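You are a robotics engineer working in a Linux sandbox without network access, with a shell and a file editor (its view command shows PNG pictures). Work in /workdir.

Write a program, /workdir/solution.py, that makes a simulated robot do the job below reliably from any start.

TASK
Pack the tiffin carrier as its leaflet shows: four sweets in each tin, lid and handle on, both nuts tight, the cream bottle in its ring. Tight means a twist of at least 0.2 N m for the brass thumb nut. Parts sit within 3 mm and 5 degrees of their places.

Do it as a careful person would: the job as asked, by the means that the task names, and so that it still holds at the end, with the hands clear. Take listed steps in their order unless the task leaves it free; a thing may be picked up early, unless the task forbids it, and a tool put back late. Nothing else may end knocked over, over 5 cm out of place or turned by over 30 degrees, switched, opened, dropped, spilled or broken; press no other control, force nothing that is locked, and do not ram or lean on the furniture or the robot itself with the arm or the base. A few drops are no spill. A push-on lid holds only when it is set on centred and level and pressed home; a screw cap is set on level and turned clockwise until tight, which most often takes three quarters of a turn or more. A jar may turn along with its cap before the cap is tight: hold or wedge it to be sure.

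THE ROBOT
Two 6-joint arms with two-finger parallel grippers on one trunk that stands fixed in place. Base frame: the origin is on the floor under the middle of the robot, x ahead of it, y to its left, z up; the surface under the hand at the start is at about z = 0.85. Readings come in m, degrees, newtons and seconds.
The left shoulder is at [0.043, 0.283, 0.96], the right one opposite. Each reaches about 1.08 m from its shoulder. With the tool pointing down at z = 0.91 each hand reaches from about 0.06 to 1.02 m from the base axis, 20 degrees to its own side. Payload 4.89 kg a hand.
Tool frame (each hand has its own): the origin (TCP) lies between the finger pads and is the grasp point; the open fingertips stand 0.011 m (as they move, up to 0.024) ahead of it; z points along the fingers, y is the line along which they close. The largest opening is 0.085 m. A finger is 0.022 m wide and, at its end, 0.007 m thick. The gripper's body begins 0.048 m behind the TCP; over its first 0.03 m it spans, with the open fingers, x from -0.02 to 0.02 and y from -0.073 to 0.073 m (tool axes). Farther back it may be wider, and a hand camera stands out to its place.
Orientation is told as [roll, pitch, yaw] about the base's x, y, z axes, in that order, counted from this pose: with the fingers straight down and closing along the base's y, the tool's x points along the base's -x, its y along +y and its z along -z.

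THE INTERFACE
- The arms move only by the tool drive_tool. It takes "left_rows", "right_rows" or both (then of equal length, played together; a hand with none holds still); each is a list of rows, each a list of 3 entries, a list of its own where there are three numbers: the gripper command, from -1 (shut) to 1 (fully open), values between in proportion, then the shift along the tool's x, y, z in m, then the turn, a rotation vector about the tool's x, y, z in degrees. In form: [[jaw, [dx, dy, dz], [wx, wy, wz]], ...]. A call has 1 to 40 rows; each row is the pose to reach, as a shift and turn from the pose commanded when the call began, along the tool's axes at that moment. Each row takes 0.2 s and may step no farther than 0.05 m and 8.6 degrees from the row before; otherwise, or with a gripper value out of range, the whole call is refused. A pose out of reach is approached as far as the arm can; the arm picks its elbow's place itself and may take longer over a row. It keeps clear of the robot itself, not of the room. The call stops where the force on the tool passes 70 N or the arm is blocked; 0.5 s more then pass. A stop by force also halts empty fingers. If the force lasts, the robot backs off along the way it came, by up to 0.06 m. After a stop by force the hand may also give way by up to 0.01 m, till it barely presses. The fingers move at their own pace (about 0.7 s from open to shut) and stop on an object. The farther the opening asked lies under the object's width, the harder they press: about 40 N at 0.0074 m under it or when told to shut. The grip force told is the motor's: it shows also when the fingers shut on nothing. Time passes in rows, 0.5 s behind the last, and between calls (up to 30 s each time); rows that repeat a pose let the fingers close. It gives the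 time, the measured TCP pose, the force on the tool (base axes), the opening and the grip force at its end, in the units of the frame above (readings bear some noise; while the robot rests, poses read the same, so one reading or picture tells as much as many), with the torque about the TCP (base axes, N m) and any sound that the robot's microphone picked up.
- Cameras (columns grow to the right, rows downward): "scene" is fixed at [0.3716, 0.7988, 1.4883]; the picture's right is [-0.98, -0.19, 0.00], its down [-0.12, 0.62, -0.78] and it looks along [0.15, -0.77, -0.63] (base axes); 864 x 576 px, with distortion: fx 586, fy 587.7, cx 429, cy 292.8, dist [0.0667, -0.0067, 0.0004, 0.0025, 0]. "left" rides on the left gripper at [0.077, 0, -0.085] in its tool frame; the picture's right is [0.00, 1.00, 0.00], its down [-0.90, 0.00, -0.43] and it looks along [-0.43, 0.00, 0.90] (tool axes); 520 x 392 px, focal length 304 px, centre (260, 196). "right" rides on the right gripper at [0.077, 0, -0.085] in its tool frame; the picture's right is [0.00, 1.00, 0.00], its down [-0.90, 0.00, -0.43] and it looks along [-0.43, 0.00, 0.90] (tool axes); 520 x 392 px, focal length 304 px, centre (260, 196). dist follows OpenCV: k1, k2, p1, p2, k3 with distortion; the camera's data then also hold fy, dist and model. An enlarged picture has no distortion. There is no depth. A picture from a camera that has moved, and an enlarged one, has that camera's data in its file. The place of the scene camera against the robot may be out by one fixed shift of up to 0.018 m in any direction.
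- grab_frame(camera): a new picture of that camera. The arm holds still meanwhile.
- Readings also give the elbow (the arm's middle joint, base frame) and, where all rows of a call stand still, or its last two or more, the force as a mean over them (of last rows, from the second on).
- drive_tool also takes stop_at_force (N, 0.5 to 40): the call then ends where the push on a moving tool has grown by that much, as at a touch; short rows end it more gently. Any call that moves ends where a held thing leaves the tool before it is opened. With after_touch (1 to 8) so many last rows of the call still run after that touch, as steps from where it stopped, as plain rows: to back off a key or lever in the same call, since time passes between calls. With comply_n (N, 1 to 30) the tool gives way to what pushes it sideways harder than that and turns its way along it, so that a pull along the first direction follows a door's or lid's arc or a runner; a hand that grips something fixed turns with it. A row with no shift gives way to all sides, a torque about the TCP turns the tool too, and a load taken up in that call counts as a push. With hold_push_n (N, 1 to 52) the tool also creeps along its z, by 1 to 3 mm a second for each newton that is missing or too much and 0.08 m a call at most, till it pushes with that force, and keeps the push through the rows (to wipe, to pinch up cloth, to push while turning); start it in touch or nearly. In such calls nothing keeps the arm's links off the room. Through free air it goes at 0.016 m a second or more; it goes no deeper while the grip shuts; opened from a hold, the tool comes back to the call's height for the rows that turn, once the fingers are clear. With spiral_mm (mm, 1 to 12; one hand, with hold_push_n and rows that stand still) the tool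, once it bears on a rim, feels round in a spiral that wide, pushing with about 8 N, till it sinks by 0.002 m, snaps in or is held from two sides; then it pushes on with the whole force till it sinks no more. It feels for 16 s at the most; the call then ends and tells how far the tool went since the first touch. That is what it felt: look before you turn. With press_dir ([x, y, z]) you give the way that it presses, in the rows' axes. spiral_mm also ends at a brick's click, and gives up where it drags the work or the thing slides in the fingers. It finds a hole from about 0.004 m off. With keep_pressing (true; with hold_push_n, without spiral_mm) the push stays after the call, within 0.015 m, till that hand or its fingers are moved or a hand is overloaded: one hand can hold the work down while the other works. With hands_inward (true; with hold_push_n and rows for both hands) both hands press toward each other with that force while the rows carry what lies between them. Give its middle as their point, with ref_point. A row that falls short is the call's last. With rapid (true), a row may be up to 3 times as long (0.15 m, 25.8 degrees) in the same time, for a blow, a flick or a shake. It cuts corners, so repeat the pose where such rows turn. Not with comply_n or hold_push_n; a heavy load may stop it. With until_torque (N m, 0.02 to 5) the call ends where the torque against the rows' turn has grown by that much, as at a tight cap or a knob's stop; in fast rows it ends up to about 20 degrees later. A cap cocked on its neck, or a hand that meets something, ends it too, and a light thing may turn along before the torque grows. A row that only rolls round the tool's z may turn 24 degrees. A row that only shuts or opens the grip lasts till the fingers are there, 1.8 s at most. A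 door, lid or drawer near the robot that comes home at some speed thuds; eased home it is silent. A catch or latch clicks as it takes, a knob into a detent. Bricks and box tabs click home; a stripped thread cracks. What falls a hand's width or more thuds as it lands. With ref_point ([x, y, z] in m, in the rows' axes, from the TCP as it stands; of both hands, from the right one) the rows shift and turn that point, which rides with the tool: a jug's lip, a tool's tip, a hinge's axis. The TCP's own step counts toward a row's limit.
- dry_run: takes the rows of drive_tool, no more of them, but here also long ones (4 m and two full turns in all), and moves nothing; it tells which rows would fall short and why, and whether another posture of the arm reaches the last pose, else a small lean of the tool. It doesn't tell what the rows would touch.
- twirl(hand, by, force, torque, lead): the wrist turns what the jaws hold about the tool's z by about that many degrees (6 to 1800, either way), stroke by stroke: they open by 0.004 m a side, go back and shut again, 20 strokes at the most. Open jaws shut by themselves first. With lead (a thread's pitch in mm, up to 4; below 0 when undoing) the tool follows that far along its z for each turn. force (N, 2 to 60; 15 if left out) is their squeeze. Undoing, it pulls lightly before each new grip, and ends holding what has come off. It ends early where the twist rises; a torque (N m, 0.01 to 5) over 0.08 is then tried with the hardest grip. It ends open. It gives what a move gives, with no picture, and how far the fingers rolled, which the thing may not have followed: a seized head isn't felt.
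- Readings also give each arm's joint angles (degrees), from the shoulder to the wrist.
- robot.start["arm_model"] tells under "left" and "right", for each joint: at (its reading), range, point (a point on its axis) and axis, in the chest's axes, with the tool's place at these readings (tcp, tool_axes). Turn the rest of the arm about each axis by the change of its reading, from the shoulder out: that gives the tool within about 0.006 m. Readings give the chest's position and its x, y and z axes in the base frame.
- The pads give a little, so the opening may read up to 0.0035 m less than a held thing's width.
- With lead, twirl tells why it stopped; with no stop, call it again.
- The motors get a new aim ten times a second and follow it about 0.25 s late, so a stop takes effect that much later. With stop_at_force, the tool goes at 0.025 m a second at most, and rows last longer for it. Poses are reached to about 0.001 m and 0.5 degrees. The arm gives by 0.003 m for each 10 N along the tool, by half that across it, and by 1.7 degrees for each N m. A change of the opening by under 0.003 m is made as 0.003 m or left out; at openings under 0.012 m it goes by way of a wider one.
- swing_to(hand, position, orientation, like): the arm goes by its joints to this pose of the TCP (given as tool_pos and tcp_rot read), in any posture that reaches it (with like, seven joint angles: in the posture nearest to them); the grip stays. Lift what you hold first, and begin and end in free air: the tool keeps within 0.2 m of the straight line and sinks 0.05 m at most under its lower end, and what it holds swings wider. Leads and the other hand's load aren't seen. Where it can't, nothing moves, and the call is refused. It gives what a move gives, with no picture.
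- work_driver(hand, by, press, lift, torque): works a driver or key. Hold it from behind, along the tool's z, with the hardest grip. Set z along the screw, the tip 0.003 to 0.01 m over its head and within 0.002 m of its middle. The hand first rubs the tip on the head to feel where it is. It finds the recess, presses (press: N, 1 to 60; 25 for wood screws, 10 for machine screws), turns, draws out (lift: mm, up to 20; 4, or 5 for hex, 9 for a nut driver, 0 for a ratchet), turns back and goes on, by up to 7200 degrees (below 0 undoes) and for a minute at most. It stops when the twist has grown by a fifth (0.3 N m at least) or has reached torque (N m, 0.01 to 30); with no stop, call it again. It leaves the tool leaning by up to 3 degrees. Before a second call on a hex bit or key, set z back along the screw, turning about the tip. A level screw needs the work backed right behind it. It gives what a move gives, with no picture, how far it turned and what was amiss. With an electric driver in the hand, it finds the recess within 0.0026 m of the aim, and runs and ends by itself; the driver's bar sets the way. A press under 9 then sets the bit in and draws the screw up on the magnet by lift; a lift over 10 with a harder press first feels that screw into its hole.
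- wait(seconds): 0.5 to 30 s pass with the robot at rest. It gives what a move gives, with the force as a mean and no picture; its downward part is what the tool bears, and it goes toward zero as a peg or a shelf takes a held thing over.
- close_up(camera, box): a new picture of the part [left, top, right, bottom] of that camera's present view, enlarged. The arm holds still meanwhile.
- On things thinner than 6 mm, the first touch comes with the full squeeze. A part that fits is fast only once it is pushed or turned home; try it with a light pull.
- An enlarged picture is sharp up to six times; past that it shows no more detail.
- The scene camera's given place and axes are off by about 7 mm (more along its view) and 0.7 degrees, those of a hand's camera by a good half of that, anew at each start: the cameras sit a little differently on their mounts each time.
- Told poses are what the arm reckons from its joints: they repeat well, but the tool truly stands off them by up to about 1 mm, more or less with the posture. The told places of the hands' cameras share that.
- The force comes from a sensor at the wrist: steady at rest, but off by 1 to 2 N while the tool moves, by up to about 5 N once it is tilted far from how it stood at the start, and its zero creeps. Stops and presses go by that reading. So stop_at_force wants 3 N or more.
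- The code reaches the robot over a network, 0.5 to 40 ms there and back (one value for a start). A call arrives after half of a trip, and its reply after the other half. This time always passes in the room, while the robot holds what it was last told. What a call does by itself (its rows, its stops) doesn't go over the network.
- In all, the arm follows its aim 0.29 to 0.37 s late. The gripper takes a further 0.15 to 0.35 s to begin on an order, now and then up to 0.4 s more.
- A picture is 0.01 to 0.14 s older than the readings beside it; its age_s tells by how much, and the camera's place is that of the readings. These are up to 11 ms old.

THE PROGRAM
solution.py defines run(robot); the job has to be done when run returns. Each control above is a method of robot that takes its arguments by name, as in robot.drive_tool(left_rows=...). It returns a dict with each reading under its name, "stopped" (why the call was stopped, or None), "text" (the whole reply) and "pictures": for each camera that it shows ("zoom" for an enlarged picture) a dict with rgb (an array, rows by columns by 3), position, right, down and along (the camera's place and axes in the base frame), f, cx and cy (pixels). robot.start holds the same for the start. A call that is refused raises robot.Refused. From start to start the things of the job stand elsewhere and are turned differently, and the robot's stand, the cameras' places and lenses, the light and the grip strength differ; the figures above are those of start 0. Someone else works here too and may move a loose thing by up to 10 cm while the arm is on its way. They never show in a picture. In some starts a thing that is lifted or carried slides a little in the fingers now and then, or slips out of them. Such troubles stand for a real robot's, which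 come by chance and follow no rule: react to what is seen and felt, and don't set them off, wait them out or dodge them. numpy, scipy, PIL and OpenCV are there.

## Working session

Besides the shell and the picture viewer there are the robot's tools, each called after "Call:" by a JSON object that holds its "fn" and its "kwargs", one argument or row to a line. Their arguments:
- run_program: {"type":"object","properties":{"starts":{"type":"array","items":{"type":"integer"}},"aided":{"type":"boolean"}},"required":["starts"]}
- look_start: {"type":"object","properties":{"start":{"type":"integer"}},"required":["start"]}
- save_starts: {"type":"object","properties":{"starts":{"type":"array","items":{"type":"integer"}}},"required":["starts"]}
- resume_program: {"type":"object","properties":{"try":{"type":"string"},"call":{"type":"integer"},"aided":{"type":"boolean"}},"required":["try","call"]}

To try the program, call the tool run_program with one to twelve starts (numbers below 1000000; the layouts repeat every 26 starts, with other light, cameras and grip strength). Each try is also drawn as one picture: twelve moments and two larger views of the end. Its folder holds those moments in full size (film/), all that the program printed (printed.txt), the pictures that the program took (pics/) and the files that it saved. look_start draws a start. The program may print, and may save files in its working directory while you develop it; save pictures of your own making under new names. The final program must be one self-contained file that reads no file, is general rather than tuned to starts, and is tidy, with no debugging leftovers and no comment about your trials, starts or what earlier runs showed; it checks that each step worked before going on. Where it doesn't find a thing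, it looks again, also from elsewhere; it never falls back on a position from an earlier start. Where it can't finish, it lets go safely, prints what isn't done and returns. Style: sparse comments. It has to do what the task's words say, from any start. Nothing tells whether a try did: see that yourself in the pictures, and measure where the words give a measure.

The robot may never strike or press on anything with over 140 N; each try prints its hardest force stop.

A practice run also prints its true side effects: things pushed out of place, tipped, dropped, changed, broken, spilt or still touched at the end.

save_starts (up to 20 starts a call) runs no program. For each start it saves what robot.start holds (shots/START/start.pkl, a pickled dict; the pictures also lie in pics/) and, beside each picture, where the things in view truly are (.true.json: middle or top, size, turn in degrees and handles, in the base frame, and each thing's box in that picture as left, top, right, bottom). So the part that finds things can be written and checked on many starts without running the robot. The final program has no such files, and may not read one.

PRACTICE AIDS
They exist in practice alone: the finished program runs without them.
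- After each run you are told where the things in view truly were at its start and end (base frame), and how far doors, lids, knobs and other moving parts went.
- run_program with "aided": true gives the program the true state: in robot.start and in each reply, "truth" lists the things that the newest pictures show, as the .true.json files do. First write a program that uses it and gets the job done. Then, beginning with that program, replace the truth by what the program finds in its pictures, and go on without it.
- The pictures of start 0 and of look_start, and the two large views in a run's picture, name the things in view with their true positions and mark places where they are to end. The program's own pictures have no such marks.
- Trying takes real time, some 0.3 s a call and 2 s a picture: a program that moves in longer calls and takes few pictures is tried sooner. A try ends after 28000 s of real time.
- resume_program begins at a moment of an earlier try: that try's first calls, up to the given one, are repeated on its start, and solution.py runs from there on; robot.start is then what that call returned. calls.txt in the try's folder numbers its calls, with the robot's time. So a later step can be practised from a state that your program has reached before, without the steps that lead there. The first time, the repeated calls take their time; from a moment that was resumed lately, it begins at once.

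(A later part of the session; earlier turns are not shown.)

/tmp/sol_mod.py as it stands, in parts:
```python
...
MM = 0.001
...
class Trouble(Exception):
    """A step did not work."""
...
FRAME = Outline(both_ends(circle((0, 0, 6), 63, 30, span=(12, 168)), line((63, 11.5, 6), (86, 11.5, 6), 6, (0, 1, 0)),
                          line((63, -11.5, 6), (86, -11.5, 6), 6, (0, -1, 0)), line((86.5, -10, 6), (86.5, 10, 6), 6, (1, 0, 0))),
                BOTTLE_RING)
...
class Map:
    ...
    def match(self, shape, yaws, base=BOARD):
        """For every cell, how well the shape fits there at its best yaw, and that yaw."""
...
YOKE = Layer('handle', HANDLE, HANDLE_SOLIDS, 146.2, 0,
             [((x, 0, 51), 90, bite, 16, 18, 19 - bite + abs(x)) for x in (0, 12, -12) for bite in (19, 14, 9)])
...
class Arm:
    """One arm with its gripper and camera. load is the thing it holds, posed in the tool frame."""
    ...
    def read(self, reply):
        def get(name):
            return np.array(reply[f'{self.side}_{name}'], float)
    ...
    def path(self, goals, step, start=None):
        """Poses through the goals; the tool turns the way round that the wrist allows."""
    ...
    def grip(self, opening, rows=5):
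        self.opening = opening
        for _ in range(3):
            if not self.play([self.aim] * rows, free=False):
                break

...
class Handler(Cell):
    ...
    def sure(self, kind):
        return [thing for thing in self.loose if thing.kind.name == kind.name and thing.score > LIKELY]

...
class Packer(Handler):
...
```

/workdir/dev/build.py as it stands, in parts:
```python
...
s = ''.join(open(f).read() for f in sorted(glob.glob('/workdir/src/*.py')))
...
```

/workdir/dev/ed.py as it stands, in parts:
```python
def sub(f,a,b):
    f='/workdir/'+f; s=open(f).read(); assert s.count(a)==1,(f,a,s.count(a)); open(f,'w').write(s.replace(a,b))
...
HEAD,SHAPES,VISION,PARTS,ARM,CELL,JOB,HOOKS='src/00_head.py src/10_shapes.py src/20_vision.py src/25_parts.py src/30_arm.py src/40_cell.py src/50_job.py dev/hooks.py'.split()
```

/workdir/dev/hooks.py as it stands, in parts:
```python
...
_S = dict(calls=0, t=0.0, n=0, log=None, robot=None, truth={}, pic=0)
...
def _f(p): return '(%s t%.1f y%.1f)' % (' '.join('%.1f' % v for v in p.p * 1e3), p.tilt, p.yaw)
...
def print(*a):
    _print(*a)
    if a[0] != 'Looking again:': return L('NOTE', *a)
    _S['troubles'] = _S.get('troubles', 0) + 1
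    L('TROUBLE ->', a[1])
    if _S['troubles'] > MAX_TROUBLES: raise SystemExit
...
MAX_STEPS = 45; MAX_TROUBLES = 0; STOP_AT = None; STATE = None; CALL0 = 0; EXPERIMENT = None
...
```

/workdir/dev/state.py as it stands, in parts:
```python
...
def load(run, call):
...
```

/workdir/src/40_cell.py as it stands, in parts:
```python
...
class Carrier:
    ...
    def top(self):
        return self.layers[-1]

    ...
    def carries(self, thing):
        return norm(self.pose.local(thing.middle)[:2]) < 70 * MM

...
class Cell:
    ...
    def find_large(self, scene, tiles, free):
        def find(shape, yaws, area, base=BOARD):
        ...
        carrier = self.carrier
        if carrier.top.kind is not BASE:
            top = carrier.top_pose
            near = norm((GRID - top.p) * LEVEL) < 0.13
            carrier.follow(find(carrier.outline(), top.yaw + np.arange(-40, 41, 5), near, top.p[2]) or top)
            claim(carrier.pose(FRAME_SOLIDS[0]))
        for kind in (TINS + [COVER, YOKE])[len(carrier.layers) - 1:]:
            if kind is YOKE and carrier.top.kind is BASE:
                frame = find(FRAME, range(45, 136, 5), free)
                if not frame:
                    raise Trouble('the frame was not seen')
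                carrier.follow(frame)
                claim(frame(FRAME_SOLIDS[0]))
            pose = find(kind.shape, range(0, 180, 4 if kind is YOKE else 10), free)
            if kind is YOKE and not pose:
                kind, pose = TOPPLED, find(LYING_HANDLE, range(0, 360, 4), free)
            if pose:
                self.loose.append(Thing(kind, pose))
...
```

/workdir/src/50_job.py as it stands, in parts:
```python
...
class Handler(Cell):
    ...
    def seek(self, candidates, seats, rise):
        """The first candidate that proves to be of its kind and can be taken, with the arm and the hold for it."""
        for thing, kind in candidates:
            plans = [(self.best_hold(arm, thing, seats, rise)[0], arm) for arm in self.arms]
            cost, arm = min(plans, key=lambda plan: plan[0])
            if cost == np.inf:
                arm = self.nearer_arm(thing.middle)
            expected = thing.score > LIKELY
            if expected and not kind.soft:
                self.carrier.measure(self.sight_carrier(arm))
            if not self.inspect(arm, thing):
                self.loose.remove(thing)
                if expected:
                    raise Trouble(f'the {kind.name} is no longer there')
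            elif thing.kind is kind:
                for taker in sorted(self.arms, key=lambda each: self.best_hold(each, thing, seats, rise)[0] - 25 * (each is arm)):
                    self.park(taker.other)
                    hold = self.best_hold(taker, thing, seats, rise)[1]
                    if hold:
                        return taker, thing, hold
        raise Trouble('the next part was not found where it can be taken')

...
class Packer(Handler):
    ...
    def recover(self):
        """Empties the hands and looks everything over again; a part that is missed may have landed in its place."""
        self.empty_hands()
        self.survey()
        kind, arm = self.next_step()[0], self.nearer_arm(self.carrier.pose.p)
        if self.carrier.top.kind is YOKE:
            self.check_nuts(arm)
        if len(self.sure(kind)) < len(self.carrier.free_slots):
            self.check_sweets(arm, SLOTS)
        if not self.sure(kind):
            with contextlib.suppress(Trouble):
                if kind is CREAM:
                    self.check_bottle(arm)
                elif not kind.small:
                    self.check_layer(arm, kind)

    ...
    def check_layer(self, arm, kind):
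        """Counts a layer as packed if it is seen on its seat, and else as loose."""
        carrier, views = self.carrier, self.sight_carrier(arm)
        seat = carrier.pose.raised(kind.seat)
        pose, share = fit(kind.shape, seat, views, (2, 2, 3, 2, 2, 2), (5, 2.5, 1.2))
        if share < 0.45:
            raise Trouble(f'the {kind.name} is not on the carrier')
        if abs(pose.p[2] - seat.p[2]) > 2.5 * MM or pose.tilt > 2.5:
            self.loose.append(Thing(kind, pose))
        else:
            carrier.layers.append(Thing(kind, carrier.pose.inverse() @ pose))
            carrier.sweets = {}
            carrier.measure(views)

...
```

```bash
cd /workdir; cat src/20_vision.py; cat dev/runpics.py dev/hooks.py
```

```text
# ---------------------------------------------------------------- pictures

def fingertip(opening):
    return np.interp(opening / MM, [5, 20, 36, 45, 60, 85], [24, 23.8, 22.7, 21.5, 18.9, 10.6]) * MM


def gripper_boxes(opening):
    """The hand as boxes (x0, x1, y0, y1, z0, z1) in the tool frame: first the fingers, then the rest."""
    h, tip = opening / MM / 2, fingertip(opening) / MM
    finger = [(-11, 11, h, h + 7, tip - 38, tip), (-8, 8, h, h + 14, tip - 45, tip - 8),
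              (-19.5, 19.5, h + 3, h + 21, tip - 62, tip - 37), (-14, 14, h + 3, h + 36, tip - 62, tip - 41),
              (-14, 14, h + 3, min(60 + h / 3, 74), -90, tip - 60)]
    mirrored = [(a, b, -d, -c, e, f) for a, b, c, d, e, f in finger]
    body = [(-20, 20, -42, 42, -110, -48), (-38, 38, -38, 38, -200, -98), (-55, -29, -17, 17, -118, -82),
            (38, 96, -14, 14, -125, -82)]
    return np.array(finger + mirrored + body) * MM


def corners(boxes):
    return np.array([corner for box in boxes.reshape(-1, 3, 2) for corner in itertools.product(*box)])


class View:
    """A picture from a hand camera, with the camera's mounting error corrected."""

    def __init__(self, picture, fix, opening):
        u, _, vt = np.linalg.svd(np.column_stack([picture['right'], picture['down'], picture['along']]))
        self.told = Pose(picture['position'], u @ vt)
        self.rgb, self.focal = np.ascontiguousarray(picture['rgb']), picture['f']
        self.centre = vec(picture['cx'], picture['cy']) - 0.5
        self.correct(fix)
        self.cache = {}
        self.clear = np.zeros(self.rgb.shape[:2], np.uint8)
        self.clear[3:-3, 3:-3] = 1
        tool = self.told @ MOUNT.inverse()
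        for box in gripper_boxes(opening)[:10]:
            self.hide(tool(corners(box)))

    def hide(self, points):
        outline = cv2.convexHull(np.clip(self.project(points), -9000, 9000).astype(np.int32))
        cv2.fillConvexPoly(self.clear, outline, 0)
        cv2.polylines(self.clear, [outline], True, 0, max(int(2 * MM * self.scale(points.mean(0))), 1))

    def without(self, solids):
        view = copy.copy(self)
        view.clear = self.clear.copy()
        for solid in solids:
            view.hide(solid)
        return view

    def correct(self, fix):
        self.camera = self.told @ correction(fix)

    def project(self, points):
        d = self.camera.local(points)
        return self.centre + self.focal * d[..., :2] / np.maximum(d[..., 2:], 0.01)

    def scale(self, point):
        """Pixels to the metre at this point."""
        return self.focal / max(self.camera.local(point)[2], 0.01)

    def sample(self, image, pixels, border=cv2.BORDER_CONSTANT):
        flat = pixels.reshape(-1, 2).astype(np.float32)
        padded = np.zeros((-(-len(flat) // 1024) * 1024 or 1024, 2), np.float32)
        padded[:len(flat)] = flat
        values = cv2.remap(image, padded.reshape(-1, 1024, 2), None, cv2.INTER_LINEAR, borderMode=border)
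        return values.reshape(len(padded), -1)[:len(flat)].reshape(pixels.shape[:-1] + image.shape[2:])

    def sees(self, points):
        return self.sample(self.clear, self.project(points)) > 0

    def patch(self, point, radius):
        """The part of the picture around a point, at two pixels to the millimetre."""
        zoom, size = 2 / MM / self.scale(point), int(4 * radius / MM)
        shift = size / 2 - zoom * self.project(point)
        warp = np.c_[zoom * np.eye(2), shift]
        part = copy.copy(self)
        smooth = cv2.GaussianBlur(self.rgb, (0, 0), 0.4 / zoom) if zoom < 0.8 else self.rgb
        part.rgb = cv2.warpAffine(smooth, warp, (size, size), flags=cv2.INTER_CUBIC, borderMode=cv2.BORDER_REPLICATE)
        part.clear = cv2.warpAffine(self.clear, warp, (size, size), flags=cv2.INTER_NEAREST)
        part.focal, part.centre, part.cache = self.focal * zoom, self.centre * zoom + shift, {}
        return part

    def cue(self, name):
        if name not in self.cache:
            rgb = self.rgb.astype(np.float32)
            r, g, b = np.moveaxis(rgb, 2, 0)
            level = rgb.mean(2) + 20
            if name == 'any':
                image = np.dstack([0.7 * np.log(level), (r - g) / level, ((r + g) / 2 - b) / level])
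            else:
                image = {'blue': (b - r) / level - 0.5 * np.log(level), 'gold': ((r + g) / 2 - b) / level,
                         'steel': (b - r) / level, 'dark': -np.log(level)}[name][..., None]
            self.cache[name] = image
        return self.cache[name]

    def colours(self):
        """Hue (degrees), saturation and brightness."""
        if 'hsv' not in self.cache:
            self.cache['hsv'] = cv2.cvtColor(cv2.GaussianBlur(self.rgb, (0, 0), 1).astype(np.float32) / 255, cv2.COLOR_RGB2HSV)
        return self.cache['hsv']


def edge_field(image, blur, faint):
    """Edge directions as doubled-angle vectors: of length near one on a crisp edge, zero on plain ground and soft shadows."""
    def gradient(sigma):
        smooth = cv2.GaussianBlur(image, (0, 0), sigma)
        return np.array([cv2.Sobel(smooth, cv2.CV_32F, *order, scale=blur / 8) for order in ((1, 0), (0, 1))])

    fine, broad = gradient(blur), gradient(4 * blur)
    crisp = np.clip(1.3 - 1.3 * (fine * broad).sum((0, 3)) / ((fine * fine).sum((0, 3)) + 1e-9), 0, 1)
    gx, gy = fine * crisp[..., None]
    xx, yy, xy = (gx * gx).sum(2), (gy * gy).sum(2), (gx * gy).sum(2)
    return np.dstack([yy - xx, -2 * xy]) / (xx + yy + faint ** 2)[..., None]


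def doubled(direction):
    x, y = np.moveaxis(unit(direction), -1, 0)
    return np.stack([x * x - y * y, 2 * x * y], -1)


def find_edges(view, pixels, normal, cue, reach):
    """The offset along the normal to the best edge near each pixel, and how strong that edge is."""
    blur = max(1.0, reach / 8)
    margin = int(2 * blur) + 1
    steps = np.arange(-int(reach) - margin, int(reach) + margin + 1)
    sideways = normal[:, ::-1] * [1, -1] * 1.5 * blur
    grid = (pixels[:, None, None] + steps[:, None, None] * normal[:, None, None]
            + vec(-1, 0, 1)[:, None] * sideways[:, None, None])
    slope = np.zeros(grid.shape[:2])
    for k in np.unique(cue):
        profile = view.sample(view.cue(EDGE_CUES[k]), grid[cue == k], cv2.BORDER_REPLICATE).mean(2)
        fall = -blur * gaussian_filter1d(profile, blur, axis=1, order=1, mode='nearest')
        slope[cue == k] = fall[..., 0] if k else norm(fall)
    peak = (slope >= np.roll(slope, 1, 1)) & (slope >= np.roll(slope, -1, 1)) & (abs(steps) <= reach)
    merit = np.sqrt(np.maximum(slope, 0)) * np.exp(-0.5 * (steps / reach) ** 2) * peak
    best = np.clip(merit.argmax(1), 1, len(steps) - 2)
    before, at, after = (slope[np.arange(len(best)), best + d] for d in (-1, 0, 1))
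    offset = steps[best] + np.clip(0.5 * (before - after) / np.minimum(before - 2 * at + after, -1e-9), -1, 1)
    return offset, at * (merit.max(1) > 0)


def observe(shape, pose, view, reach):
    """Pairs the shape's visible edge points with edges of the picture."""
    points, tangent, normal, cue, shown = shape.edges(pose.local(view.camera.p))
    shown = shown & view.sees(pose(points))
    points, tangent, normal, cue = (a[shown] for a in (points, tangent, normal, cue))
    pixels = view.project(pose(points))
    across = unit(view.project(pose(points + 1e-4 * tangent)) - pixels)[:, ::-1] * [1, -1]
    across *= np.where((across * (view.project(pose(points + 1e-4 * normal)) - pixels)).sum(1) < 0, -1, 1)[:, None]
    offset, strength = find_edges(view, pixels, across, cue, max(reach * view.scale(pose.p), 2.0))
    return points, pixels + offset[:, None] * across, across, strength > 0.012


def misfit(pose, view, points, found, across):
    """Edge errors in metres, and how they change with the pose and with the camera's mounting."""
    world = pose(points)
    d = view.camera.local(world)
    error = ((view.project(world) - found) * across).sum(1) * d[:, 2] / view.focal
    pull = np.column_stack([across, -(across * d[:, :2]).sum(1) / d[:, 2]])
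    push = pull @ view.camera.R.T
    return error, np.hstack([push, np.cross(world - pose.p, push), -pull, -np.cross(d, pull)])


def fit(shape, start, views, slack, reaches=(4, 2, 1), axes=np.eye(3), fix=None):
    """Fits a shape to edges in several views. slack: the doubt about start (mm and degrees, in these axes).

    Returns the pose and the share of its edges that were met. A camera correction, if given, is refined in place."""
    size = 6 if fix is None else 12
    doubt = block_diag(axes * slack[:3] * MM, axes * np.radians(slack[3:]), np.eye(3) * 5 * MM, np.eye(3) * 0.012)[:size, :size]
    x = np.zeros(6) if fix is None else np.r_[np.zeros(6), fix]
    pose, share = start, 0.0
    for reach in np.array(reaches) * MM:
        seen = [observe(shape, pose, view, reach) for view in views]
        if sum(s[3].sum() for s in seen) < 8:
            return pose, 0.0
        good = np.concatenate([s[3] for s in seen])
        grain = np.concatenate([np.full(len(s[0]), 1 / view.scale(pose.p)) for s, view in zip(seen, views)])
        for _ in range(4):
            error, slope = map(np.concatenate, zip(*(misfit(pose, view, *s[:3]) for s, view in zip(seen, views))))
            width = np.maximum(reach / 4, 0.6 * grain)
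            weight = good / (width ** 2 + error ** 2) / 6
            J = slope[:, :size] @ doubt
            x -= doubt @ np.linalg.solve(J.T @ (J * weight[:, None]) + np.eye(size),
                                         J.T @ (weight * error) + np.linalg.solve(doubt, x))
            pose = Pose(start.p + x[:3], Rotation.from_rotvec(x[3:6]).as_matrix() @ start.R)
            if fix is not None:
                fix[:] = x[6:]
                for view in views:
                    view.correct(fix)
        share = np.mean(good & (abs(error) < np.maximum(reach / 2, grain)))
    return pose, share


# ---------------------------------------------------------------- the table from above

CELL = 2 * MM
GRID = np.stack(np.meshgrid(np.arange(0.16, 1.0, CELL), np.arange(-0.7, 0.7, CELL), [0.0]), -1)[:, :, 0]


def from_above(view, image, z):
    pixels = view.project(GRID + z * UP)
    return view.sample(image, pixels, cv2.BORDER_REPLICATE), view.sample(view.clear, pixels)


def mean_map(maps):
    total = sum(image * clear[..., None] for image, clear in maps)
    return (total / np.maximum(sum(clear for _, clear in maps), 1)[..., None]).astype(np.float32)


class Map:
    """Several views laid over each other at a chosen height."""

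    def __init__(self, views):
        self.views, self.levels = views, {}

    def edges(self, z):
        if z not in self.levels:
            maps = [from_above(view, view.cue('any'), z) for view in self.views]
            fields = [(edge_field(image, 0.7, 0.03), cv2.erode(clear, np.ones((5, 5)))) for image, clear in maps]
            self.levels[z] = cv2.GaussianBlur(mean_map(fields), (0, 0), 0.8)
        return self.levels[z]

    def colour(self, test, z):
        maps = [from_above(view, test(view.colours()).astype(np.float32), z) for view in self.views]
        return mean_map([(image[..., None], clear) for image, clear in maps])[..., 0]

    def match(self, shape, yaws, base=BOARD):
        """For every cell, how well the shape fits there at its best yaw, and that yaw."""
        points, tangent = shape.edges(10 * UP)[:2]
        levels = np.round(points[:, 2] / (8 * MM))
        half = int(norm(points[:, :2]).max() / CELL) + 2
        scores = np.zeros((len(yaws),) + GRID.shape[:2], np.float32)
        for score, yaw in zip(scores, yaws):
            cells = np.round(points @ spin(yaw).T / CELL).astype(int) + half
            for level in np.unique(levels):
                at = levels == level
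                field = self.edges(round(base + points[at, 2].mean(), 3))
                kernel = np.zeros((2 * half + 1, 2 * half + 1, 2), np.float32)
                np.add.at(kernel, (cells[at, 1], cells[at, 0]), doubled((tangent[at] @ spin(yaw).T)[:, :2]) / len(points))
                score += sum(cv2.filter2D(field[..., c], -1, kernel[..., c]) for c in (0, 1))
        return scores.max(0), np.array(yaws)[scores.argmax(0)]


def tint(low, high, pale, strong=1.01, dark=0.08):
    """A test for pixels whose hue lies from low to high and whose saturation lies from pale to strong."""
    return lambda hsv: (((hsv[..., 0] - low) % 360 <= high - low) & (hsv[..., 1] >= pale) & (hsv[..., 1] < strong)
                        & (hsv[..., 2] > dark))


WOOD = tint(20, 48, 0.27, dark=0.2)
BLUE = tint(180, 250, 0.15)
PURPLE = tint(250, 320, 0.25)
GREEN = tint(62, 150, 0.35)
RED = tint(-20, 12, 0.45)
AMBER = tint(22, 56, 0.42)
BRASS = tint(32, 70, 0.72, dark=0.02)
WHITE = tint(0, 360, 0, 0.33, 0.33)
PALE = tint(0, 360, 0, 0.33, 0.15)
GREY = tint(0, 360, 0, 0.4, 0)


def peaks(score, spacing, least):
    """Cells of local best scores, the best first."""
    rows, columns = np.nonzero((score == maximum_filter(score, int(spacing / CELL))) & (score > least))
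    return sorted(zip(rows, columns), key=lambda cell: -score[cell])


STANCES = [(turn(heading(yaw) * tilt) @ UP, odds)
           for tilt, step, odds in ((0, 360, 1), (24, 30, 0.65), (48, 30, 0.65), (86, 15, 0.9), (180, 360, 0.8))
           for yaw in range(0, 360, step)]


class Board:
    """The wooden board; its middle and axes are those of pose."""

    def __init__(self, scene):
        wood = (scene.colour(WOOD, BOARD) > 0.4).astype(np.float32)
        size = np.round(2 * BOARD_HALF / CELL).astype(int)
        cover = cv2.boxFilter(wood, -1, (size[0], size[1]), borderType=cv2.BORDER_CONSTANT)
        if cover.max() < 0.35:
            raise Trouble('the board was not seen')
        start = Pose(GRID[np.unravel_index(cover.argmax(), cover.shape)] + BOARD * UP)
        self.pose, _ = fit(BOARD_EDGE, start, scene.views, (15, 15, 0.01, 0.01, 0.01, 3), (25, 12, 5))

    def inset(self, points):
        """How far inside the board's edge the points lie."""
        return (BOARD_HALF - abs(self.pose.local(points)[..., :2])).min(-1)

    def outward(self, point):
        """The way out over the nearest edge."""
        local = self.pose.local(point)[:2]
        k = np.argmin(BOARD_HALF - abs(local))
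        return self.pose.R[:, k] * np.sign(local[k])

    def stances(self, spot):
        """Ways in which a small part may rest near this spot: its axis, the ground's height and how likely that is."""
        inset, out = self.inset(spot), self.outward(spot)
        for ground, possible in ((BOARD, inset > -15 * MM), (TABLE, inset < 15 * MM)):
            for axis, odds in STANCES if possible else ():
                leans_on_edge = ground == TABLE and inset > -32 * MM and unit(axis * LEVEL) @ out > 0.8
                yield axis, ground, max(odds, 0.95 * leans_on_edge)
from lib import *
import re
def runinfo(run):
    d = f'/workdir/runs/{run}'
    calls = [int(l.split()[0]) for l in open(d + '/calls.txt') if 'grab_frame' in l or 'close_up' in l]
    fs = sorted(glob.glob(d + '/pics/*.png'), key=lambda f: int(os.path.basename(f).split('_')[0]))[3:]
    fix = []
    for l in open(d + '/log.txt', errors='replace'):
        m = re.search(r'calibrate True \[(.*?)\] \[(.*?)\]', l)
        if m: fix.append(np.r_[np.array(m[1].split(), float) * MM, np.radians(np.array(m[2].split(), float))])
    return dict(zip(calls, fs)), fix
def views_before(run, call, side, n=3, opening=.085):
    pics, fix = runinfo(run)
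    cs = [c for c in pics if c <= call][-n:]
    return [View(loadpic(pics[c]), fix[side == 'r'], opening) for c in cs]


# ---- development hooks
import pickle as _pk, base64 as _b64, zlib as _zl, io as _io, time as _time, traceback as _tb
_S = dict(calls=0, t=0.0, n=0, log=None, robot=None, truth={}, pic=0)
def L(*a):
    _S['log'].write('[%d %.0f] ' % (_S['calls'], _S['t']) + ' '.join(str(x) for x in a) + '\n'); _S['log'].flush()
def _f(p): return '(%s t%.1f y%.1f)' % (' '.join('%.1f' % v for v in p.p * 1e3), p.tilt, p.yaw)
_KINDS = {k.name: k for k in SMALL + TINS + [COVER, YOKE, BASE]}; _KINDS['toppled'] = TOPPLED
class _P(_pk.Pickler):
    def persistent_id(self, o):
        if o is _S['robot']: return 'robot'
        if isinstance(o, Kind): return o.name
        if isinstance(o, type) and o.__name__ in ('Packer', 'Arm', 'Carrier', 'Thing', 'Pose', 'Board', 'Hold'): return '#' + o.__name__
class _U(_pk.Unpickler):
    def persistent_load(self, i): return _S['robot'] if i == 'robot' else globals()[i[1:]] if i[0] == '#' else _KINDS[i]
def _plain(o):
    if isinstance(o, Kind): return ('K', 'toppled' if o is TOPPLED else o.name)
    if o is _S['robot']: return ('R',)
    if type(o).__name__ in ('Packer', 'Arm', 'Carrier', 'Thing', 'Pose', 'Board', 'Hold'): return ('O', type(o).__name__, _plain({k: v for k, v in o.__dict__.items() if k != 'other'}))
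    if isinstance(o, collections.Counter): return ('C',)
    if isinstance(o, type): return ('V', None)
    if isinstance(o, dict): return ('D', [(k, _plain(v)) for k, v in o.items()])
    if isinstance(o, list): return ('L', [_plain(v) for v in o])
    if isinstance(o, np.ndarray): return ('A', o.tolist())
    return ('V', o.item() if isinstance(o, np.generic) else o)
def _rich(o):
    t = o[0]
    if t == 'K': return _KINDS[o[1]]
    if t == 'R': return _S['robot']
    if t == 'C': return collections.Counter()
    if t == 'O':
        x = object.__new__(globals()[o[1]]); x.__dict__.update(_rich(o[2])); return x
    if t == 'D': return {k: _rich(v) for k, v in o[1]}
    if t == 'L': return [_rich(v) for v in o[1]]
    if t == 'A': return np.array(o[1])
    return o[1]
def _overlay(view, items, text):
    s = 260 / view.rgb.shape[0]
    im = cv2.resize(view.rgb, None, fx=s, fy=s, interpolation=cv2.INTER_AREA)
    c = cv2.resize(view.clear, im.shape[1::-1], interpolation=cv2.INTER_NEAREST)
    im[cv2.morphologyEx(c, cv2.MORPH_GRADIENT, np.ones((2, 2))) > 0] = (0, 255, 255)
    for shape, pose in items:
        P, T, N, cue, shown = shape.edges(pose.local(view.camera.p))
        for u in view.project(pose(P[shown])):
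            if abs(u).max() < 3000: cv2.circle(im, tuple(np.round(((u + .5) * s - .5) * 16).astype(int)), 12, (255, 0, 0), -1, cv2.LINE_AA, 4)
    cv2.putText(im, text, (2, 12), 0, 0.42, (255, 255, 255), 3); cv2.putText(im, text, (2, 12), 0, 0.42, (200, 0, 0), 1)
    return im
def _save(views, items, tag):
    ims = [_overlay(v, items, '%d %s' % (_S['calls'], tag)) for v in views[:3]]
    _S['pic'] += 1
    cv2.imwrite('ov_%04d_%04d_%s.jpg' % (_S['calls'], _S['pic'], tag.split()[0]), np.hstack(ims)[..., ::-1], [1, 88])
def _truth(name, p):
    c = [t for t in _S['truth'].get('last', []) if name.split()[0] in t['name']]
    if not c: return ''
    t = min(c, key=lambda t: norm(np.array(t['centre']) - p))
    return 'err %s tilt %s' % (((p - t['centre']) * 1e3).round(1), t['tilt'])
import sys as _sys
_fit, _bg = fit, best_guess
def fit(shape, start, views, *a, **k):
    pose, share = _fit(shape, start, views, *a, **k)
    names = [_sys._getframe(i).f_code.co_name for i in (1, 2, 3)]
    if 'fit_large' in names and a[1:] != ((1.5, 0.8),): return pose, share
    who = [n for n in names if n not in ('fit_large', '<listcomp>')][0]
    if who not in ('best_guess', '__init__'):
        L(' fit', who, _f(pose), 'moved', ((pose.p - start.p) * 1e3).round(1), '%.1f' % start.gap(pose)[1], 'share %.2f' % share)
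        if who != 'find': _save(views, [(shape, pose)], '%s %.2f' % (who.strip('<>'), share))
    return pose, share
def best_guess(kind, guesses, views, *a, **k):
    th = _bg(kind, guesses, views, *a, **k)
    who = _sys._getframe(1).f_code.co_name
    if who != 'identify' and (who != 'ring_filled' or th.score > 0.12):
        who = who.replace('ring_filled', 'check_sweets')
        L(' guess', who, kind.name, _f(th.pose), 'moved', ((th.pose.p - guesses[0][0].p) * 1e3).round(1), 'score %.2f' % th.score, _truth(kind.name, th.pose.p))
        _save([v.patch(th.pose.p, kind.radius + 0.014) for v in views], [(kind.shape, th.pose)], '%s %.2f' % (who, th.score))
    return th
_id = identify
def identify(spot, views, *a, **k):
    th = _id(spot, views, *a, **k)
    who = _sys._getframe(1).f_code.co_name
    if who != 'find_small' or th.score > 0.15: L(' identify', who, th.kind.name, _f(th.pose), 'score %.2f' % th.score, _truth(th.kind.name, th.pose.p) if who != 'find_small' else '')
    if who != 'find_small': _save([v.patch(th.pose.p, th.kind.radius + 0.014) for v in views], [(th.kind.shape, th.pose)], '%s %.2f' % (who, th.score))
    return th
def _trace(cls, name, show=None):
    f = getattr(cls, name)
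    def g(self, *a, **k):
        t0 = _time.process_time()
        try: r = f(self, *a, **k)
        except Trouble as e:
            L('trouble in', name, e); raise
        if show: L(name, show(self, r, *a, **k), 'cpu %.1f' % (_time.process_time() - t0))
        return r
    setattr(cls, name, g)
_trace(Arm, 'touch', lambda s, r, goal, **k: '%s %s left %s F %s T %s' % (s.side, r, ((s.pose.p - goal.p) * 1e3).round(1), s.force.round(1), s.torque.round(2)))
_trace(Arm, 'grip', lambda s, r, o, rows=5: '%s asked %.1f width %.1f squeeze %.1f' % (s.side, o * 1e3, s.width * 1e3, s.squeeze))
_trace(Arm, 'felt', lambda s, r: '%.2f' % r)
_trace(Arm, 'pinch_gently', lambda s, r, o: '%s ask %.1f' % (s.load.kind.name[:3], s.opening * 1e3))
_trace(Arm, 'regard_load', lambda s, r: '%s %s w %.1f sq %.1f' % (s.load.kind.name, _f(s.load.pose), s.width * 1e3, s.squeeze))
_trace(Handler, 'seek', lambda s, r, *a: '%s %s %s hold %s yaw %.0f lean %s' % (r[0].side, r[1].kind.name, _f(r[1].pose), (r[2].pose.p * 1e3).round(0), *[np.round(v) for v in yaw_and_lean(r[2].pose.R)]))
_trace(Handler, 'set_aside', lambda s, r, arm: _f(s.loose[-1].pose))
_trace(Cell, 'survey', lambda s, r: ' | '.join('%s %s' % (k.name[:3], ' '.join('%.0f' % (t.score * 100) + ('/%.0f' % t.pose.tilt) * int(t.pose.tilt > 3) for t in sorted(s.loose, key=lambda t: -t.score) if t.kind is k and t.score > 0.2)) for k in _KINDS.values() if any(t.kind is k for t in s.loose)))
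_trace(Cell, 'calibrate', lambda s, r, arm, tin: '%s %s %s' % (r, (arm.fix[:3] * 1e3).round(1), np.degrees(arm.fix[3:]).round(2)))
_adv = Packer.advance
def _advance(self):
    open('state_%04d.txt' % _S['calls'], 'w').write(_b64.b64encode(_zl.compress(_pk.dumps(_plain(self)))).decode())
    L('=== STEP', self.next_step()[0].name)
    _S['n'] += 1
    if STOP_AT and STOP_AT(self) or _S['n'] > MAX_STEPS: raise SystemExit
    return _adv(self)
Packer.advance = _advance
_print = print
def print(*a):
    _print(*a)
    if a[0] != 'Looking again:': return L('NOTE', *a)
    _S['troubles'] = _S.get('troubles', 0) + 1
    L('TROUBLE ->', a[1])
    if _S['troubles'] > MAX_TROUBLES: raise SystemExit
_run = run
def run(robot):
    _S['robot'] = robot; _S['log'] = open('log.txt', 'w'); _S['calls'] = CALL0
    def note(r):
        if 'time' in r: _S['t'] = r['time']
        if r.get('truth') is not None and r.get('pictures'): _S['truth']['last'] = r['truth'] if isinstance(r['truth'], list) else r['truth']['things']
        return r
    for nm in ('grab_frame', 'close_up', 'drive_tool', 'wait', 'twirl', 'swing_to', 'dry_run', 'work_driver'):
        def wrapf(f, nm=nm):
            def g(**k):
                _S['calls'] += 1
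                r = note(f(**k))
                if nm == 'dry_run' and 'fall short' in r['text']: L('dry', r['text'][:130])
                if nm == 'twirl': L('twirl', k['by'], k.get('torque'), 'rolled', r.get('fingers rolled'), 'strokes', r.get('strokes'), r['stopped'], [(x, r[x]) for x in r if 'sound' in x])
                elif r.get('stopped') and 'stop_at_force' not in k or VERBOSE(k): L(nm, 'stopped:', r.get('stopped'), '|', ' ; '.join(x for x in r['text'].split('\n') if not any(w in x for w in ('joint', 'elbow', 'chest', 'time:', ('left_' if 'right_rows' in k or k.get('hand') == 'right' else 'right_')))) if nm == 'twirl' or VERBOSE(k) else '')
                return r
            return g
        setattr(robot, nm, wrapf(getattr(robot, nm)))
    if STATE:
        state = _rich(_pk.loads(_zl.decompress(_b64.b64decode(STATE))))
        def init(self, robot): self.misses = collections.Counter(); self.__dict__.update(state.__dict__); self.refused = robot.Refused; self.arms[0].other, self.arms[1].other = self.arms[::-1]
        Packer.__init__ = init; Packer.prepare = lambda self: None
        sv = Packer.survey
        def once(self): Packer.survey = sv
        Packer.survey = once
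    try: (EXPERIMENT or _run)(robot)
    except SystemExit: L('exit')
    except Exception:
        L(_tb.format_exc()); print(_tb.format_exc()[-600:])
    L('END')
MAX_STEPS = 45; MAX_TROUBLES = 0; STOP_AT = None; STATE = None; CALL0 = 0; EXPERIMENT = None
def VERBOSE(k): return any(key in k for key in ('until_torque', 'hold_push_n', 'comply_n'))
```

```bash
cd /workdir; cat dev/exp_drop.py; echo ------; cat dev/exp_drop2.py; echo ------; cat dev/exp_skip.py; echo -----; cat dev/build.py dev/ed.py dev/lib.py
```

```text
def _drop(p, kind, tip):
    seats = all_round(p.carrier.pose.raised(0.15), 180)
    arm, thing, hold = p.seek(p.candidates(kind), seats, 0.01)
    p.pick(arm, thing, hold)
    load = arm.pose @ arm.load.pose
    R = turn(tip(load))
    arm.move(Pose(arm.aim.p, R @ arm.aim.R))
    L('DROP', kind.name, _f(arm.pose @ arm.load.pose))
    arm.grip(60 * MM); arm.load = None
    arm.robot.wait(seconds=2)
    arm.move(arm.aim.raised(0.05))
    views = p.circle_round(arm, load.p * LEVEL + UP * 0.87, 0.12)
    L('VIEWS', arm.side)
    _save(views, [], 'dropped')
    return arm, views, load

def EXPERIMENT(robot):
    p = Packer(robot)
    p.prepare(); p.survey()
    for tip in (2, 20):
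        arm, views, load = _drop(p, YOKE, lambda load: load.R[:, 0] * tip)
        pose, share = fit_large(HANDLE, Pose(load.p * LEVEL + UP * BOARD, spin(load.yaw)), views, (6, 6, 2, 2, 2, 6))
        if share < 0.7: break
        p.loose.append(Thing(YOKE, pose))
    _drop(p, CREAM, lambda load: -np.cross(UP, p.board.outward(load.p)) * 4)
    Packer.next_step = lambda s: (CREAM, all_round(s.bottle_pose(), 15), 35 * MM, s.put_bottle)
    Packer.missing = lambda s: ['bottle'] * (s.carrier.bottle is None)
    p.work(); p.retire()
MAX_TROUBLES = 2; MAX_STEPS = 6
------
_put = Packer.put_layer
def _put_layer(self, arm, seat, rise):
    if arm.load.kind is not YOKE or _S.get('dropped'):
        return _put(self, arm, seat, rise)
    _S['dropped'] = True
    rng = np.random.default_rng(int(self.board.pose.p[0] * 50) + int(self.board.pose.p[1] * 50) * 7 + 1000)
    spot = self.board.pose(vec(-0.02, 0.24, 0.02))
    load = arm.pose @ arm.load.pose
    if load.p[0] < self.board.pose.p[0] - 0.08:
        arm.move(Pose(arm.aim.p, turn(load.R[:, 0] * (24 if load.p[0] < 0.45 else 40) * np.sign(load.R[1, 0])) @ arm.aim.R))
    else:
        spot = self.board.pose(vec(-0.02, 0.24, 0.03))
        for yaw in rng.uniform(0, 360, 60):
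            tool = Pose(spot, spin(yaw) @ turn([rng.choice([-48, 48]), 0, 0])) @ arm.load.pose.inverse()
            if arm.effort(tool) < 50: break
        self.go(arm, tool)
        arm.move(tool.turned_about(spot, unit(lean_of(-tool.axis)) * 20))
    L('DROP', _f(arm.pose @ arm.load.pose))
    arm.grip(60 * MM); arm.load = None
    raise Trouble('dropped')
Packer.put_layer = _put_layer
STOP_AT = lambda s: s.carrier.top.kind is YOKE
MAX_TROUBLES = 4
------
Carrier.free_slots = property(lambda s: [])
_ol = Carrier.outline
Carrier.outline = lambda s: TIN if s.top.kind in TINS else _ol(s)
MAX_TROUBLES = 3; MAX_STEPS = 14
-----
"""build.py [final] | [resume RUN CALL] [extra file or code ...]"""
import sys, glob, os
a = sys.argv[1:]
s = ''.join(open(f).read() for f in sorted(glob.glob('/workdir/src/*.py')))
if a[:1] != ['final']:
    s += open('/workdir/dev/hooks.py').read()
    if a[:1] == ['resume']:
        s += 'STATE = %r\nCALL0 = %d\n' % (open('/workdir/runs/%s/state_%04d.txt' % (a[1], int(a[2]))).read(), int(a[2])); a = a[3:]
    for x in a: s += (open(x).read() if os.path.exists(x) else x) + '\n'
compile(s, 'solution.py', 'exec')
open('/workdir/solution.py', 'w').write(s); print(len(s.splitlines()), 'lines')
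def sub(f,a,b):
    f='/workdir/'+f; s=open(f).read(); assert s.count(a)==1,(f,a,s.count(a)); open(f,'w').write(s.replace(a,b))
def between(f,a,b,new):
    f='/workdir/'+f; s=open(f).read(); i=s.index(a); j=s.index(b,i) if b else len(s); open(f,'w').write(s[:i]+new+s[j:])
HEAD,SHAPES,VISION,PARTS,ARM,CELL,JOB,HOOKS='src/00_head.py src/10_shapes.py src/20_vision.py src/25_parts.py src/30_arm.py src/40_cell.py src/50_job.py dev/hooks.py'.split()
import glob, os, sys, json, pickle, time
_src = ''.join(open(f).read() for f in sorted(glob.glob('/workdir/src/*.py')))
open('/tmp/sol_mod.py', 'w').write(_src)
sys.path.insert(0, '/tmp')
from sol_mod import *
import sol_mod as S
from data import loadpic, survey
np.set_printoptions(precision=2, suppress=True, linewidth=200)
def overlay(view, items, scale=1, mask=True):
    im = cv2.resize(view.rgb, None, fx=scale, fy=scale, interpolation=cv2.INTER_CUBIC if scale > 1 else cv2.INTER_AREA)
    if mask:
        c = cv2.resize(view.clear, im.shape[1::-1], interpolation=cv2.INTER_NEAREST)
        im[cv2.morphologyEx(c, cv2.MORPH_GRADIENT, np.ones((2, 2))) > 0] = (0, 255, 255)
    for shape, pose in items:
        P, T, N, cue, shown = shape.edges(pose.local(view.camera.p))
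        for u in view.project(pose(P[shown])):
            if abs(u).max() < 3000: cv2.circle(im, tuple(np.round(((u + .5) * scale - .5) * 16).astype(int)), 16, (255, 0, 0), -1, cv2.LINE_AA, 4)
    return im
def label(im, text):
    cv2.putText(im, text, (2, 12), 0, 0.42, (255, 255, 255), 3); cv2.putText(im, text, (2, 12), 0, 0.42, (200, 0, 0), 1); return im
def sheet(ims, cols, out='/workdir/pics/m1.png'):
    ims = list(ims)
    while len(ims) % cols: ims.append(0 * ims[0])
    cv2.imwrite(out, np.vstack([np.hstack(ims[i:i + cols]) for i in range(0, len(ims), cols)])[..., ::-1])
STARTS = [26, 27, 28, 29, 30, 35, 36, 37, 42, 45, 46]
def dataset(s, tags=('sv', 'tile')):
    d = glob.glob(f'/workdir/runs/01[23]_start{s}')[0]
    log, known, fix = pickle.load(open(d + '/idx.pkl', 'rb'))
    fs = sorted(glob.glob(d + '/pics/*.png'))[3:]
    out = {t: [] for t in tags}
    for (tag, side), f in zip(log, fs):
        t = tag.rstrip('0123')
        if t in out:
            v = View(loadpic(f), fix[side], .085); v.side = side; out[t].append(v)
    return out, known
```

```bash
cd /workdir; for f in runs/0[2-4]*/log.txt; do grep -a -B6 "TROUBLE -> .*\(left the tool\|slipped\)" $f | grep -a "trouble in\|TROUBLE\|left the tool" | tail -n 20 | sed "s|^|$(basename $(dirname $f)) |" | grep -a TROUBLE | cut -c1-150; done | wc -l; python3 - <<'E'
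import glob,re,os
for f in sorted(glob.glob('/workdir/runs/0[2-4]*/log.txt')):
    L=open(f,errors='replace').read().split('\n')
    kind=None;tgrip=None
    for i,l in enumerate(L):
        m=re.match(r'\[(\d+) (\d+)\] (.*)',l)
        if not m: continue
        t=int(m[2]); s=m[3]
        if s.startswith('seek '): kind=' '.join(s.split()[2:4]); nreg=0
        if s.startswith('grip ') : tgrip=t
        if s.startswith('regard_load'): nreg+=1
        if s.startswith('TROUBLE') and ('left the tool' in s or 'slipped' in s):
            print(os.path.basename(os.path.dirname(f)),kind,'looks',nreg,'|',s[11:70])
E
```

```text
69
024_start26 thumb nut looks 0 | the right arm did not arrive (stopped in row 5 (right hand)
024_start33 handle (402.6 looks 0 | the right arm did not arrive (stopped in row 4 (right hand)
024_start33 thumb nut looks 1 | the left arm did not arrive (stopped in row 5 (left hand): 
024_start33 thumb nut looks 1 | the right arm did not arrive (stopped in row 6 (right hand)
024_start48 thumb nut looks 1 | the left arm did not arrive (stopped in row 10 (left hand):
025_start52 flower dumpling looks 0 | the flower dumpling has slipped
025_start52 flower dumpling looks 0 | the flower dumpling has slipped
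025_start52 flower dumpling looks 0 | the flower dumpling has slipped
025_start53 coconut pudding looks 0 | the coconut pudding has slipped
025_start57 coconut pudding looks 0 | the coconut pudding has slipped
025_start57 coconut pudding looks 0 | the coconut pudding has slipped
025_start59 coconut pudding looks 0 | the coconut pudding has slipped
025_start59 coconut pudding looks 0 | the coconut pudding has slipped
025_start59 coconut pudding looks 0 | the coconut pudding has slipped
025_start59 coconut pudding looks 0 | the coconut pudding has slipped
026_start58 thumb nut looks 1 | the right arm did not arrive (stopped in row 7 (right hand)
027_start73 green tin looks 0 | the left arm did not arrive (stopped in row 4 (left hand): 
027_start73 flower dumpling looks 1 | the right arm did not arrive (stopped in row 1 (right hand)
029_start103 yellow tin looks 0 | the left arm did not arrive (stopped in row 5 (left hand): 
029_start103 golden yolk looks 0 | the right arm did not arrive (stopped in row 5 (right hand)
029_start104 coconut pudding looks 0 | the coconut pudding has slipped
029_start113 coconut pudding looks 0 | the right arm did not arrive (stopped in row 1 (right hand)
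029_start113 flower dumpling looks 1 | the flower dumpling has slipped
029_start113 flower dumpling looks 0 | the flower dumpling has slipped
029_start114 thumb nut looks 0 | the thumb nut has slipped
033_start130 thumb nut looks 0 | the left arm did not arrive (stopped in row 5 (left hand): 
034_start135 coconut pudding looks 1 | the right arm did not arrive (stopped in row 1 (right hand)
034_start140 lid (430.2 looks 1 | the left arm did not arrive (stopped in row 13 (left hand):
034_start149 thumb nut looks 0 | the right arm did not arrive (stopped in row 5 (right hand)
035_start163 coconut pudding looks 0 | the coconut pudding has slipped
035_start163 coconut pudding looks 0 | the coconut pudding has slipped
035_start167 flower dumpling looks 0 | the right arm did not arrive (stopped in row 5 (right hand)
035_start170 coconut pudding looks 0 | the coconut pudding has slipped
035_start178 thumb nut looks 0 | the thumb nut has slipped
036_start179 coconut pudding looks 1 | the coconut pudding has slipped
036_start179 flower dumpling looks 0 | the flower dumpling has slipped
036_start179 flower dumpling looks 0 | the flower dumpling has slipped
036_start179 flower dumpling looks 0 | the flower dumpling has slipped
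036_start179 flower dumpling looks 0 | the flower dumpling has slipped
036_start179 flower dumpling looks 0 | the flower dumpling has slipped
036_start179 flower dumpling looks 0 | the flower dumpling has slipped
036_start179 flower dumpling looks 0 | the flower dumpling has slipped
036_start186 flower dumpling looks 1 | the flower dumpling has slipped
036_start188 coconut pudding looks 0 | the coconut pudding has slipped
036_start188 coconut pudding looks 0 | the coconut pudding has slipped
036_start188 coconut pudding looks 0 | the coconut pudding has slipped
036_start188 coconut pudding looks 0 | the coconut pudding has slipped
036_start188 coconut pudding looks 0 | the coconut pudding has slipped
036_start188 coconut pudding looks 0 | the coconut pudding has slipped
036_start188 coconut pudding looks 0 | the coconut pudding has slipped
036_start188 coconut pudding looks 0 | the coconut pudding has slipped
036_start194 coconut pudding looks 0 | the coconut pudding has slipped
036_start194 golden yolk looks 0 | the right arm did not arrive (stopped in row 5 (right hand)
036_start195 flower dumpling looks 1 | the right arm did not arrive (stopped in row 1 (right hand)
036_start199 thumb nut looks 0 | the right arm did not arrive (stopped in row 4 (right hand)
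036_start199 thumb nut looks 1 | the right arm did not arrive (stopped in row 13 (right hand
036_start200 coconut pudding looks 0 | the coconut pudding has slipped
037_start179 coconut pudding looks 1 | the coconut pudding has slipped
037_start179 cream bottle looks 1 | the left arm did not arrive (stopped in row 5 (left hand): 
037_start206 coconut pudding looks 1 | the right arm did not arrive (stopped in row 1 (right hand)
037_start206 golden yolk looks 0 | the right arm did not arrive (stopped in row 4 (right hand)
037_start206 flower dumpling looks 1 | the flower dumpling has slipped
037_start210 flower dumpling looks 1 | the right arm did not arrive (stopped in row 1 (right hand)
037_start210 thumb nut looks 1 | the right arm did not arrive (stopped in row 10 (right hand
042_start245 flower dumpling looks 0 | the right arm did not arrive (stopped in row 5 (right hand)
042_start245 thumb nut looks 0 | the right arm did not arrive (stopped in row 5 (right hand)
042_start254 lid (478.7 looks 1 | the left arm did not arrive (stopped in row 4 (left hand): 
047_start261 flower dumpling looks 0 | the flower dumpling has slipped
047_start282 thumb nut looks 0 | the left arm did not arrive (stopped in row 5 (left hand): 
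```

```bash
cd /workdir; rm -rf dev/src_048; cp -r src dev/src_048
cd dev; python3 - <<'E'
from ed import *
sub(CELL, """                frame = find(FRAME, range(45, 136, 5), free)
""", """                frame = find(FRAME, range(45, 136, 5), free) or carrier.pose
""")
sub(JOB, """            if expected and not kind.soft:
""", """            if expected and not kind.soft and not self.carrier.carries(thing):
""")
sub(JOB, """        if not self.sure(kind):
            with contextlib""", """        if all(map(self.carrier.carries, self.sure(kind))):
            with contextlib""")
sub(JOB, """            raise Trouble(f'the {kind.name} is not on the carrier')
""", """            raise Trouble(f'the {kind.name} is not on the carrier')
        self.loose = [thing for thing in self.loose if thing.kind is not kind]
""")
E
cat > exp_late.py <<'E'
_touch, _regard, _putl = Arm.touch, Arm.regard_load, Packer.put_layer
_S['done'] = set()
def _mode(): return MODES[int(abs(_S['robot'].start['pictures']['scene']['position'][0]) * 1e4) % len(MODES)]
def _let(arm):
    L('DROP', _mode(), arm.load.kind.name, _f(arm.pose @ arm.load.pose))
    _S['done'].add(arm.load.kind.name)
    o = arm.opening
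    arm.grip(arm.width + 8 * MM)
    arm.robot.wait(seconds=1)
    arm.width = 0
    raise Trouble('dropped')
def touch(self, goal, **k):
    r = _touch(self, goal, **k)
    if _S.get('putting') and self.load and self.load.kind.name not in _S['done'] and _mode() == 'entry': _let(self)
    return r
def regard(self):
    _regard(self)
    if _S.get('putting') and self.load.kind.name not in _S['done'] and _mode() == 'above': _let(self)
def putl(self, *a):
    _S['putting'] = True
    try: _putl(self, *a)
    finally: _S['putting'] = False
Arm.touch, Arm.regard_load, Packer.put_layer = touch, regard, putl
STOP_AT = lambda s: s.carrier.top.kind is YOKE
MAX_TROUBLES = 7; MAX_STEPS = 14
MODES = ['entry']
E
cd ..; python3 dev/build.py dev/exp_skip.py dev/exp_late.py
```

```text
2130 lines
```

Call:
{"fn": "run_program", "kwargs": {
  "starts": [292]
}}

```text
start 292: the program ran to its end; ended at 599 s after 866 calls; force stops 0; side effects: none; picture: runs/049_start292/film.png
truly, at the start (base frame, m): tiffin frame middle [0.639, -0.025, 0.945], turned -90.0 degrees; green tiffin tin middle [0.734, 0.325, 0.882], turned -8.0 degrees; coconut pudding middle [0.642, -0.371, 0.868], turned -21.0 degrees; coconut pudding middle [0.619, -0.295, 0.868], turned 80.0 degrees; coconut pudding middle [0.544, -0.218, 0.868], turned -159.0 degrees; coconut pudding middle [0.428, -0.154, 0.865], turned 149.0 degrees; yellow tiffin tin middle [0.668, 0.15, 0.882], turned 0.0 degrees; golden yolk sweet middle [0.619, -0.23, 0.871], turned -151.0 degrees; golden yolk sweet middle [0.819, -0.3, 0.863], turned -147.0 degrees; golden yolk sweet middle [0.678, -0.236, 0.871], turned 124.0 degrees; golden yolk sweet middle [0.662, -0.172, 0.871], turned -173.0 degrees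; pink tiffin tin middle [0.505, -0.34, 0.882], turned -90.0 degrees; flower dumpling middle [0.745, -0.404, 0.871], turned 13.0 degrees; flower dumpling middle [0.742, -0.302, 0.871], turned 107.0 degrees; flower dumpling middle [0.742, -0.236, 0.871], turned 124.0 degrees; flower dumpling middle [0.78, -0.126, 0.867], turned 117.0 degrees
truly, at the end (base frame, m): tiffin frame middle [0.638, -0.025, 0.945], turned -91.0 degrees; green tiffin tin middle [0.662, -0.024, 0.888], turned -91.0 degrees; coconut pudding middle [0.642, -0.371, 0.868], turned -21.0 degrees; coconut pudding middle [0.619, -0.295, 0.868], turned 80.0 degrees; coconut pudding middle [0.544, -0.218, 0.868], turned -159.0 degrees; coconut pudding middle [0.428, -0.154, 0.865], turned 149.0 degrees; yellow tiffin tin middle [0.662, -0.024, 0.937], turned 91.0 degrees; golden yolk sweet middle [0.619, -0.23, 0.871], turned -151.0 degrees; golden yolk sweet middle [0.819, -0.3, 0.863], turned -147.0 degrees; golden yolk sweet middle [0.678, -0.236, 0.871], turned 124.0 degrees; golden yolk sweet middle [0.662, -0.172, 0.871], turned -173.0 degrees; pink tiffin tin middle [0.505, -0.34, 0.882], turned -90.0 degrees; flower dumpling middle [0.745, -0.404, 0.871], turned 13.0 degrees; flower dumpling middle [0.742, -0.302, 0.871], turned 107.0 degrees; flower dumpling middle [0.742, -0.236, 0.871], turned 124.0 degrees; flower dumpling middle [0.78, -0.126, 0.867], turned 117.0 degrees
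Looking again: dropped
Looking again: dropped
Looking again: the next part was not found where it can be taken
Looking again: the next part was not found where it can be taken
Looking again: the next part was not found where it can be taken
Looking again: the next part was not found where it can be taken
Looking again: the next part was not found where it can be taken
Looking again: the next part was not found where it can be taken
```

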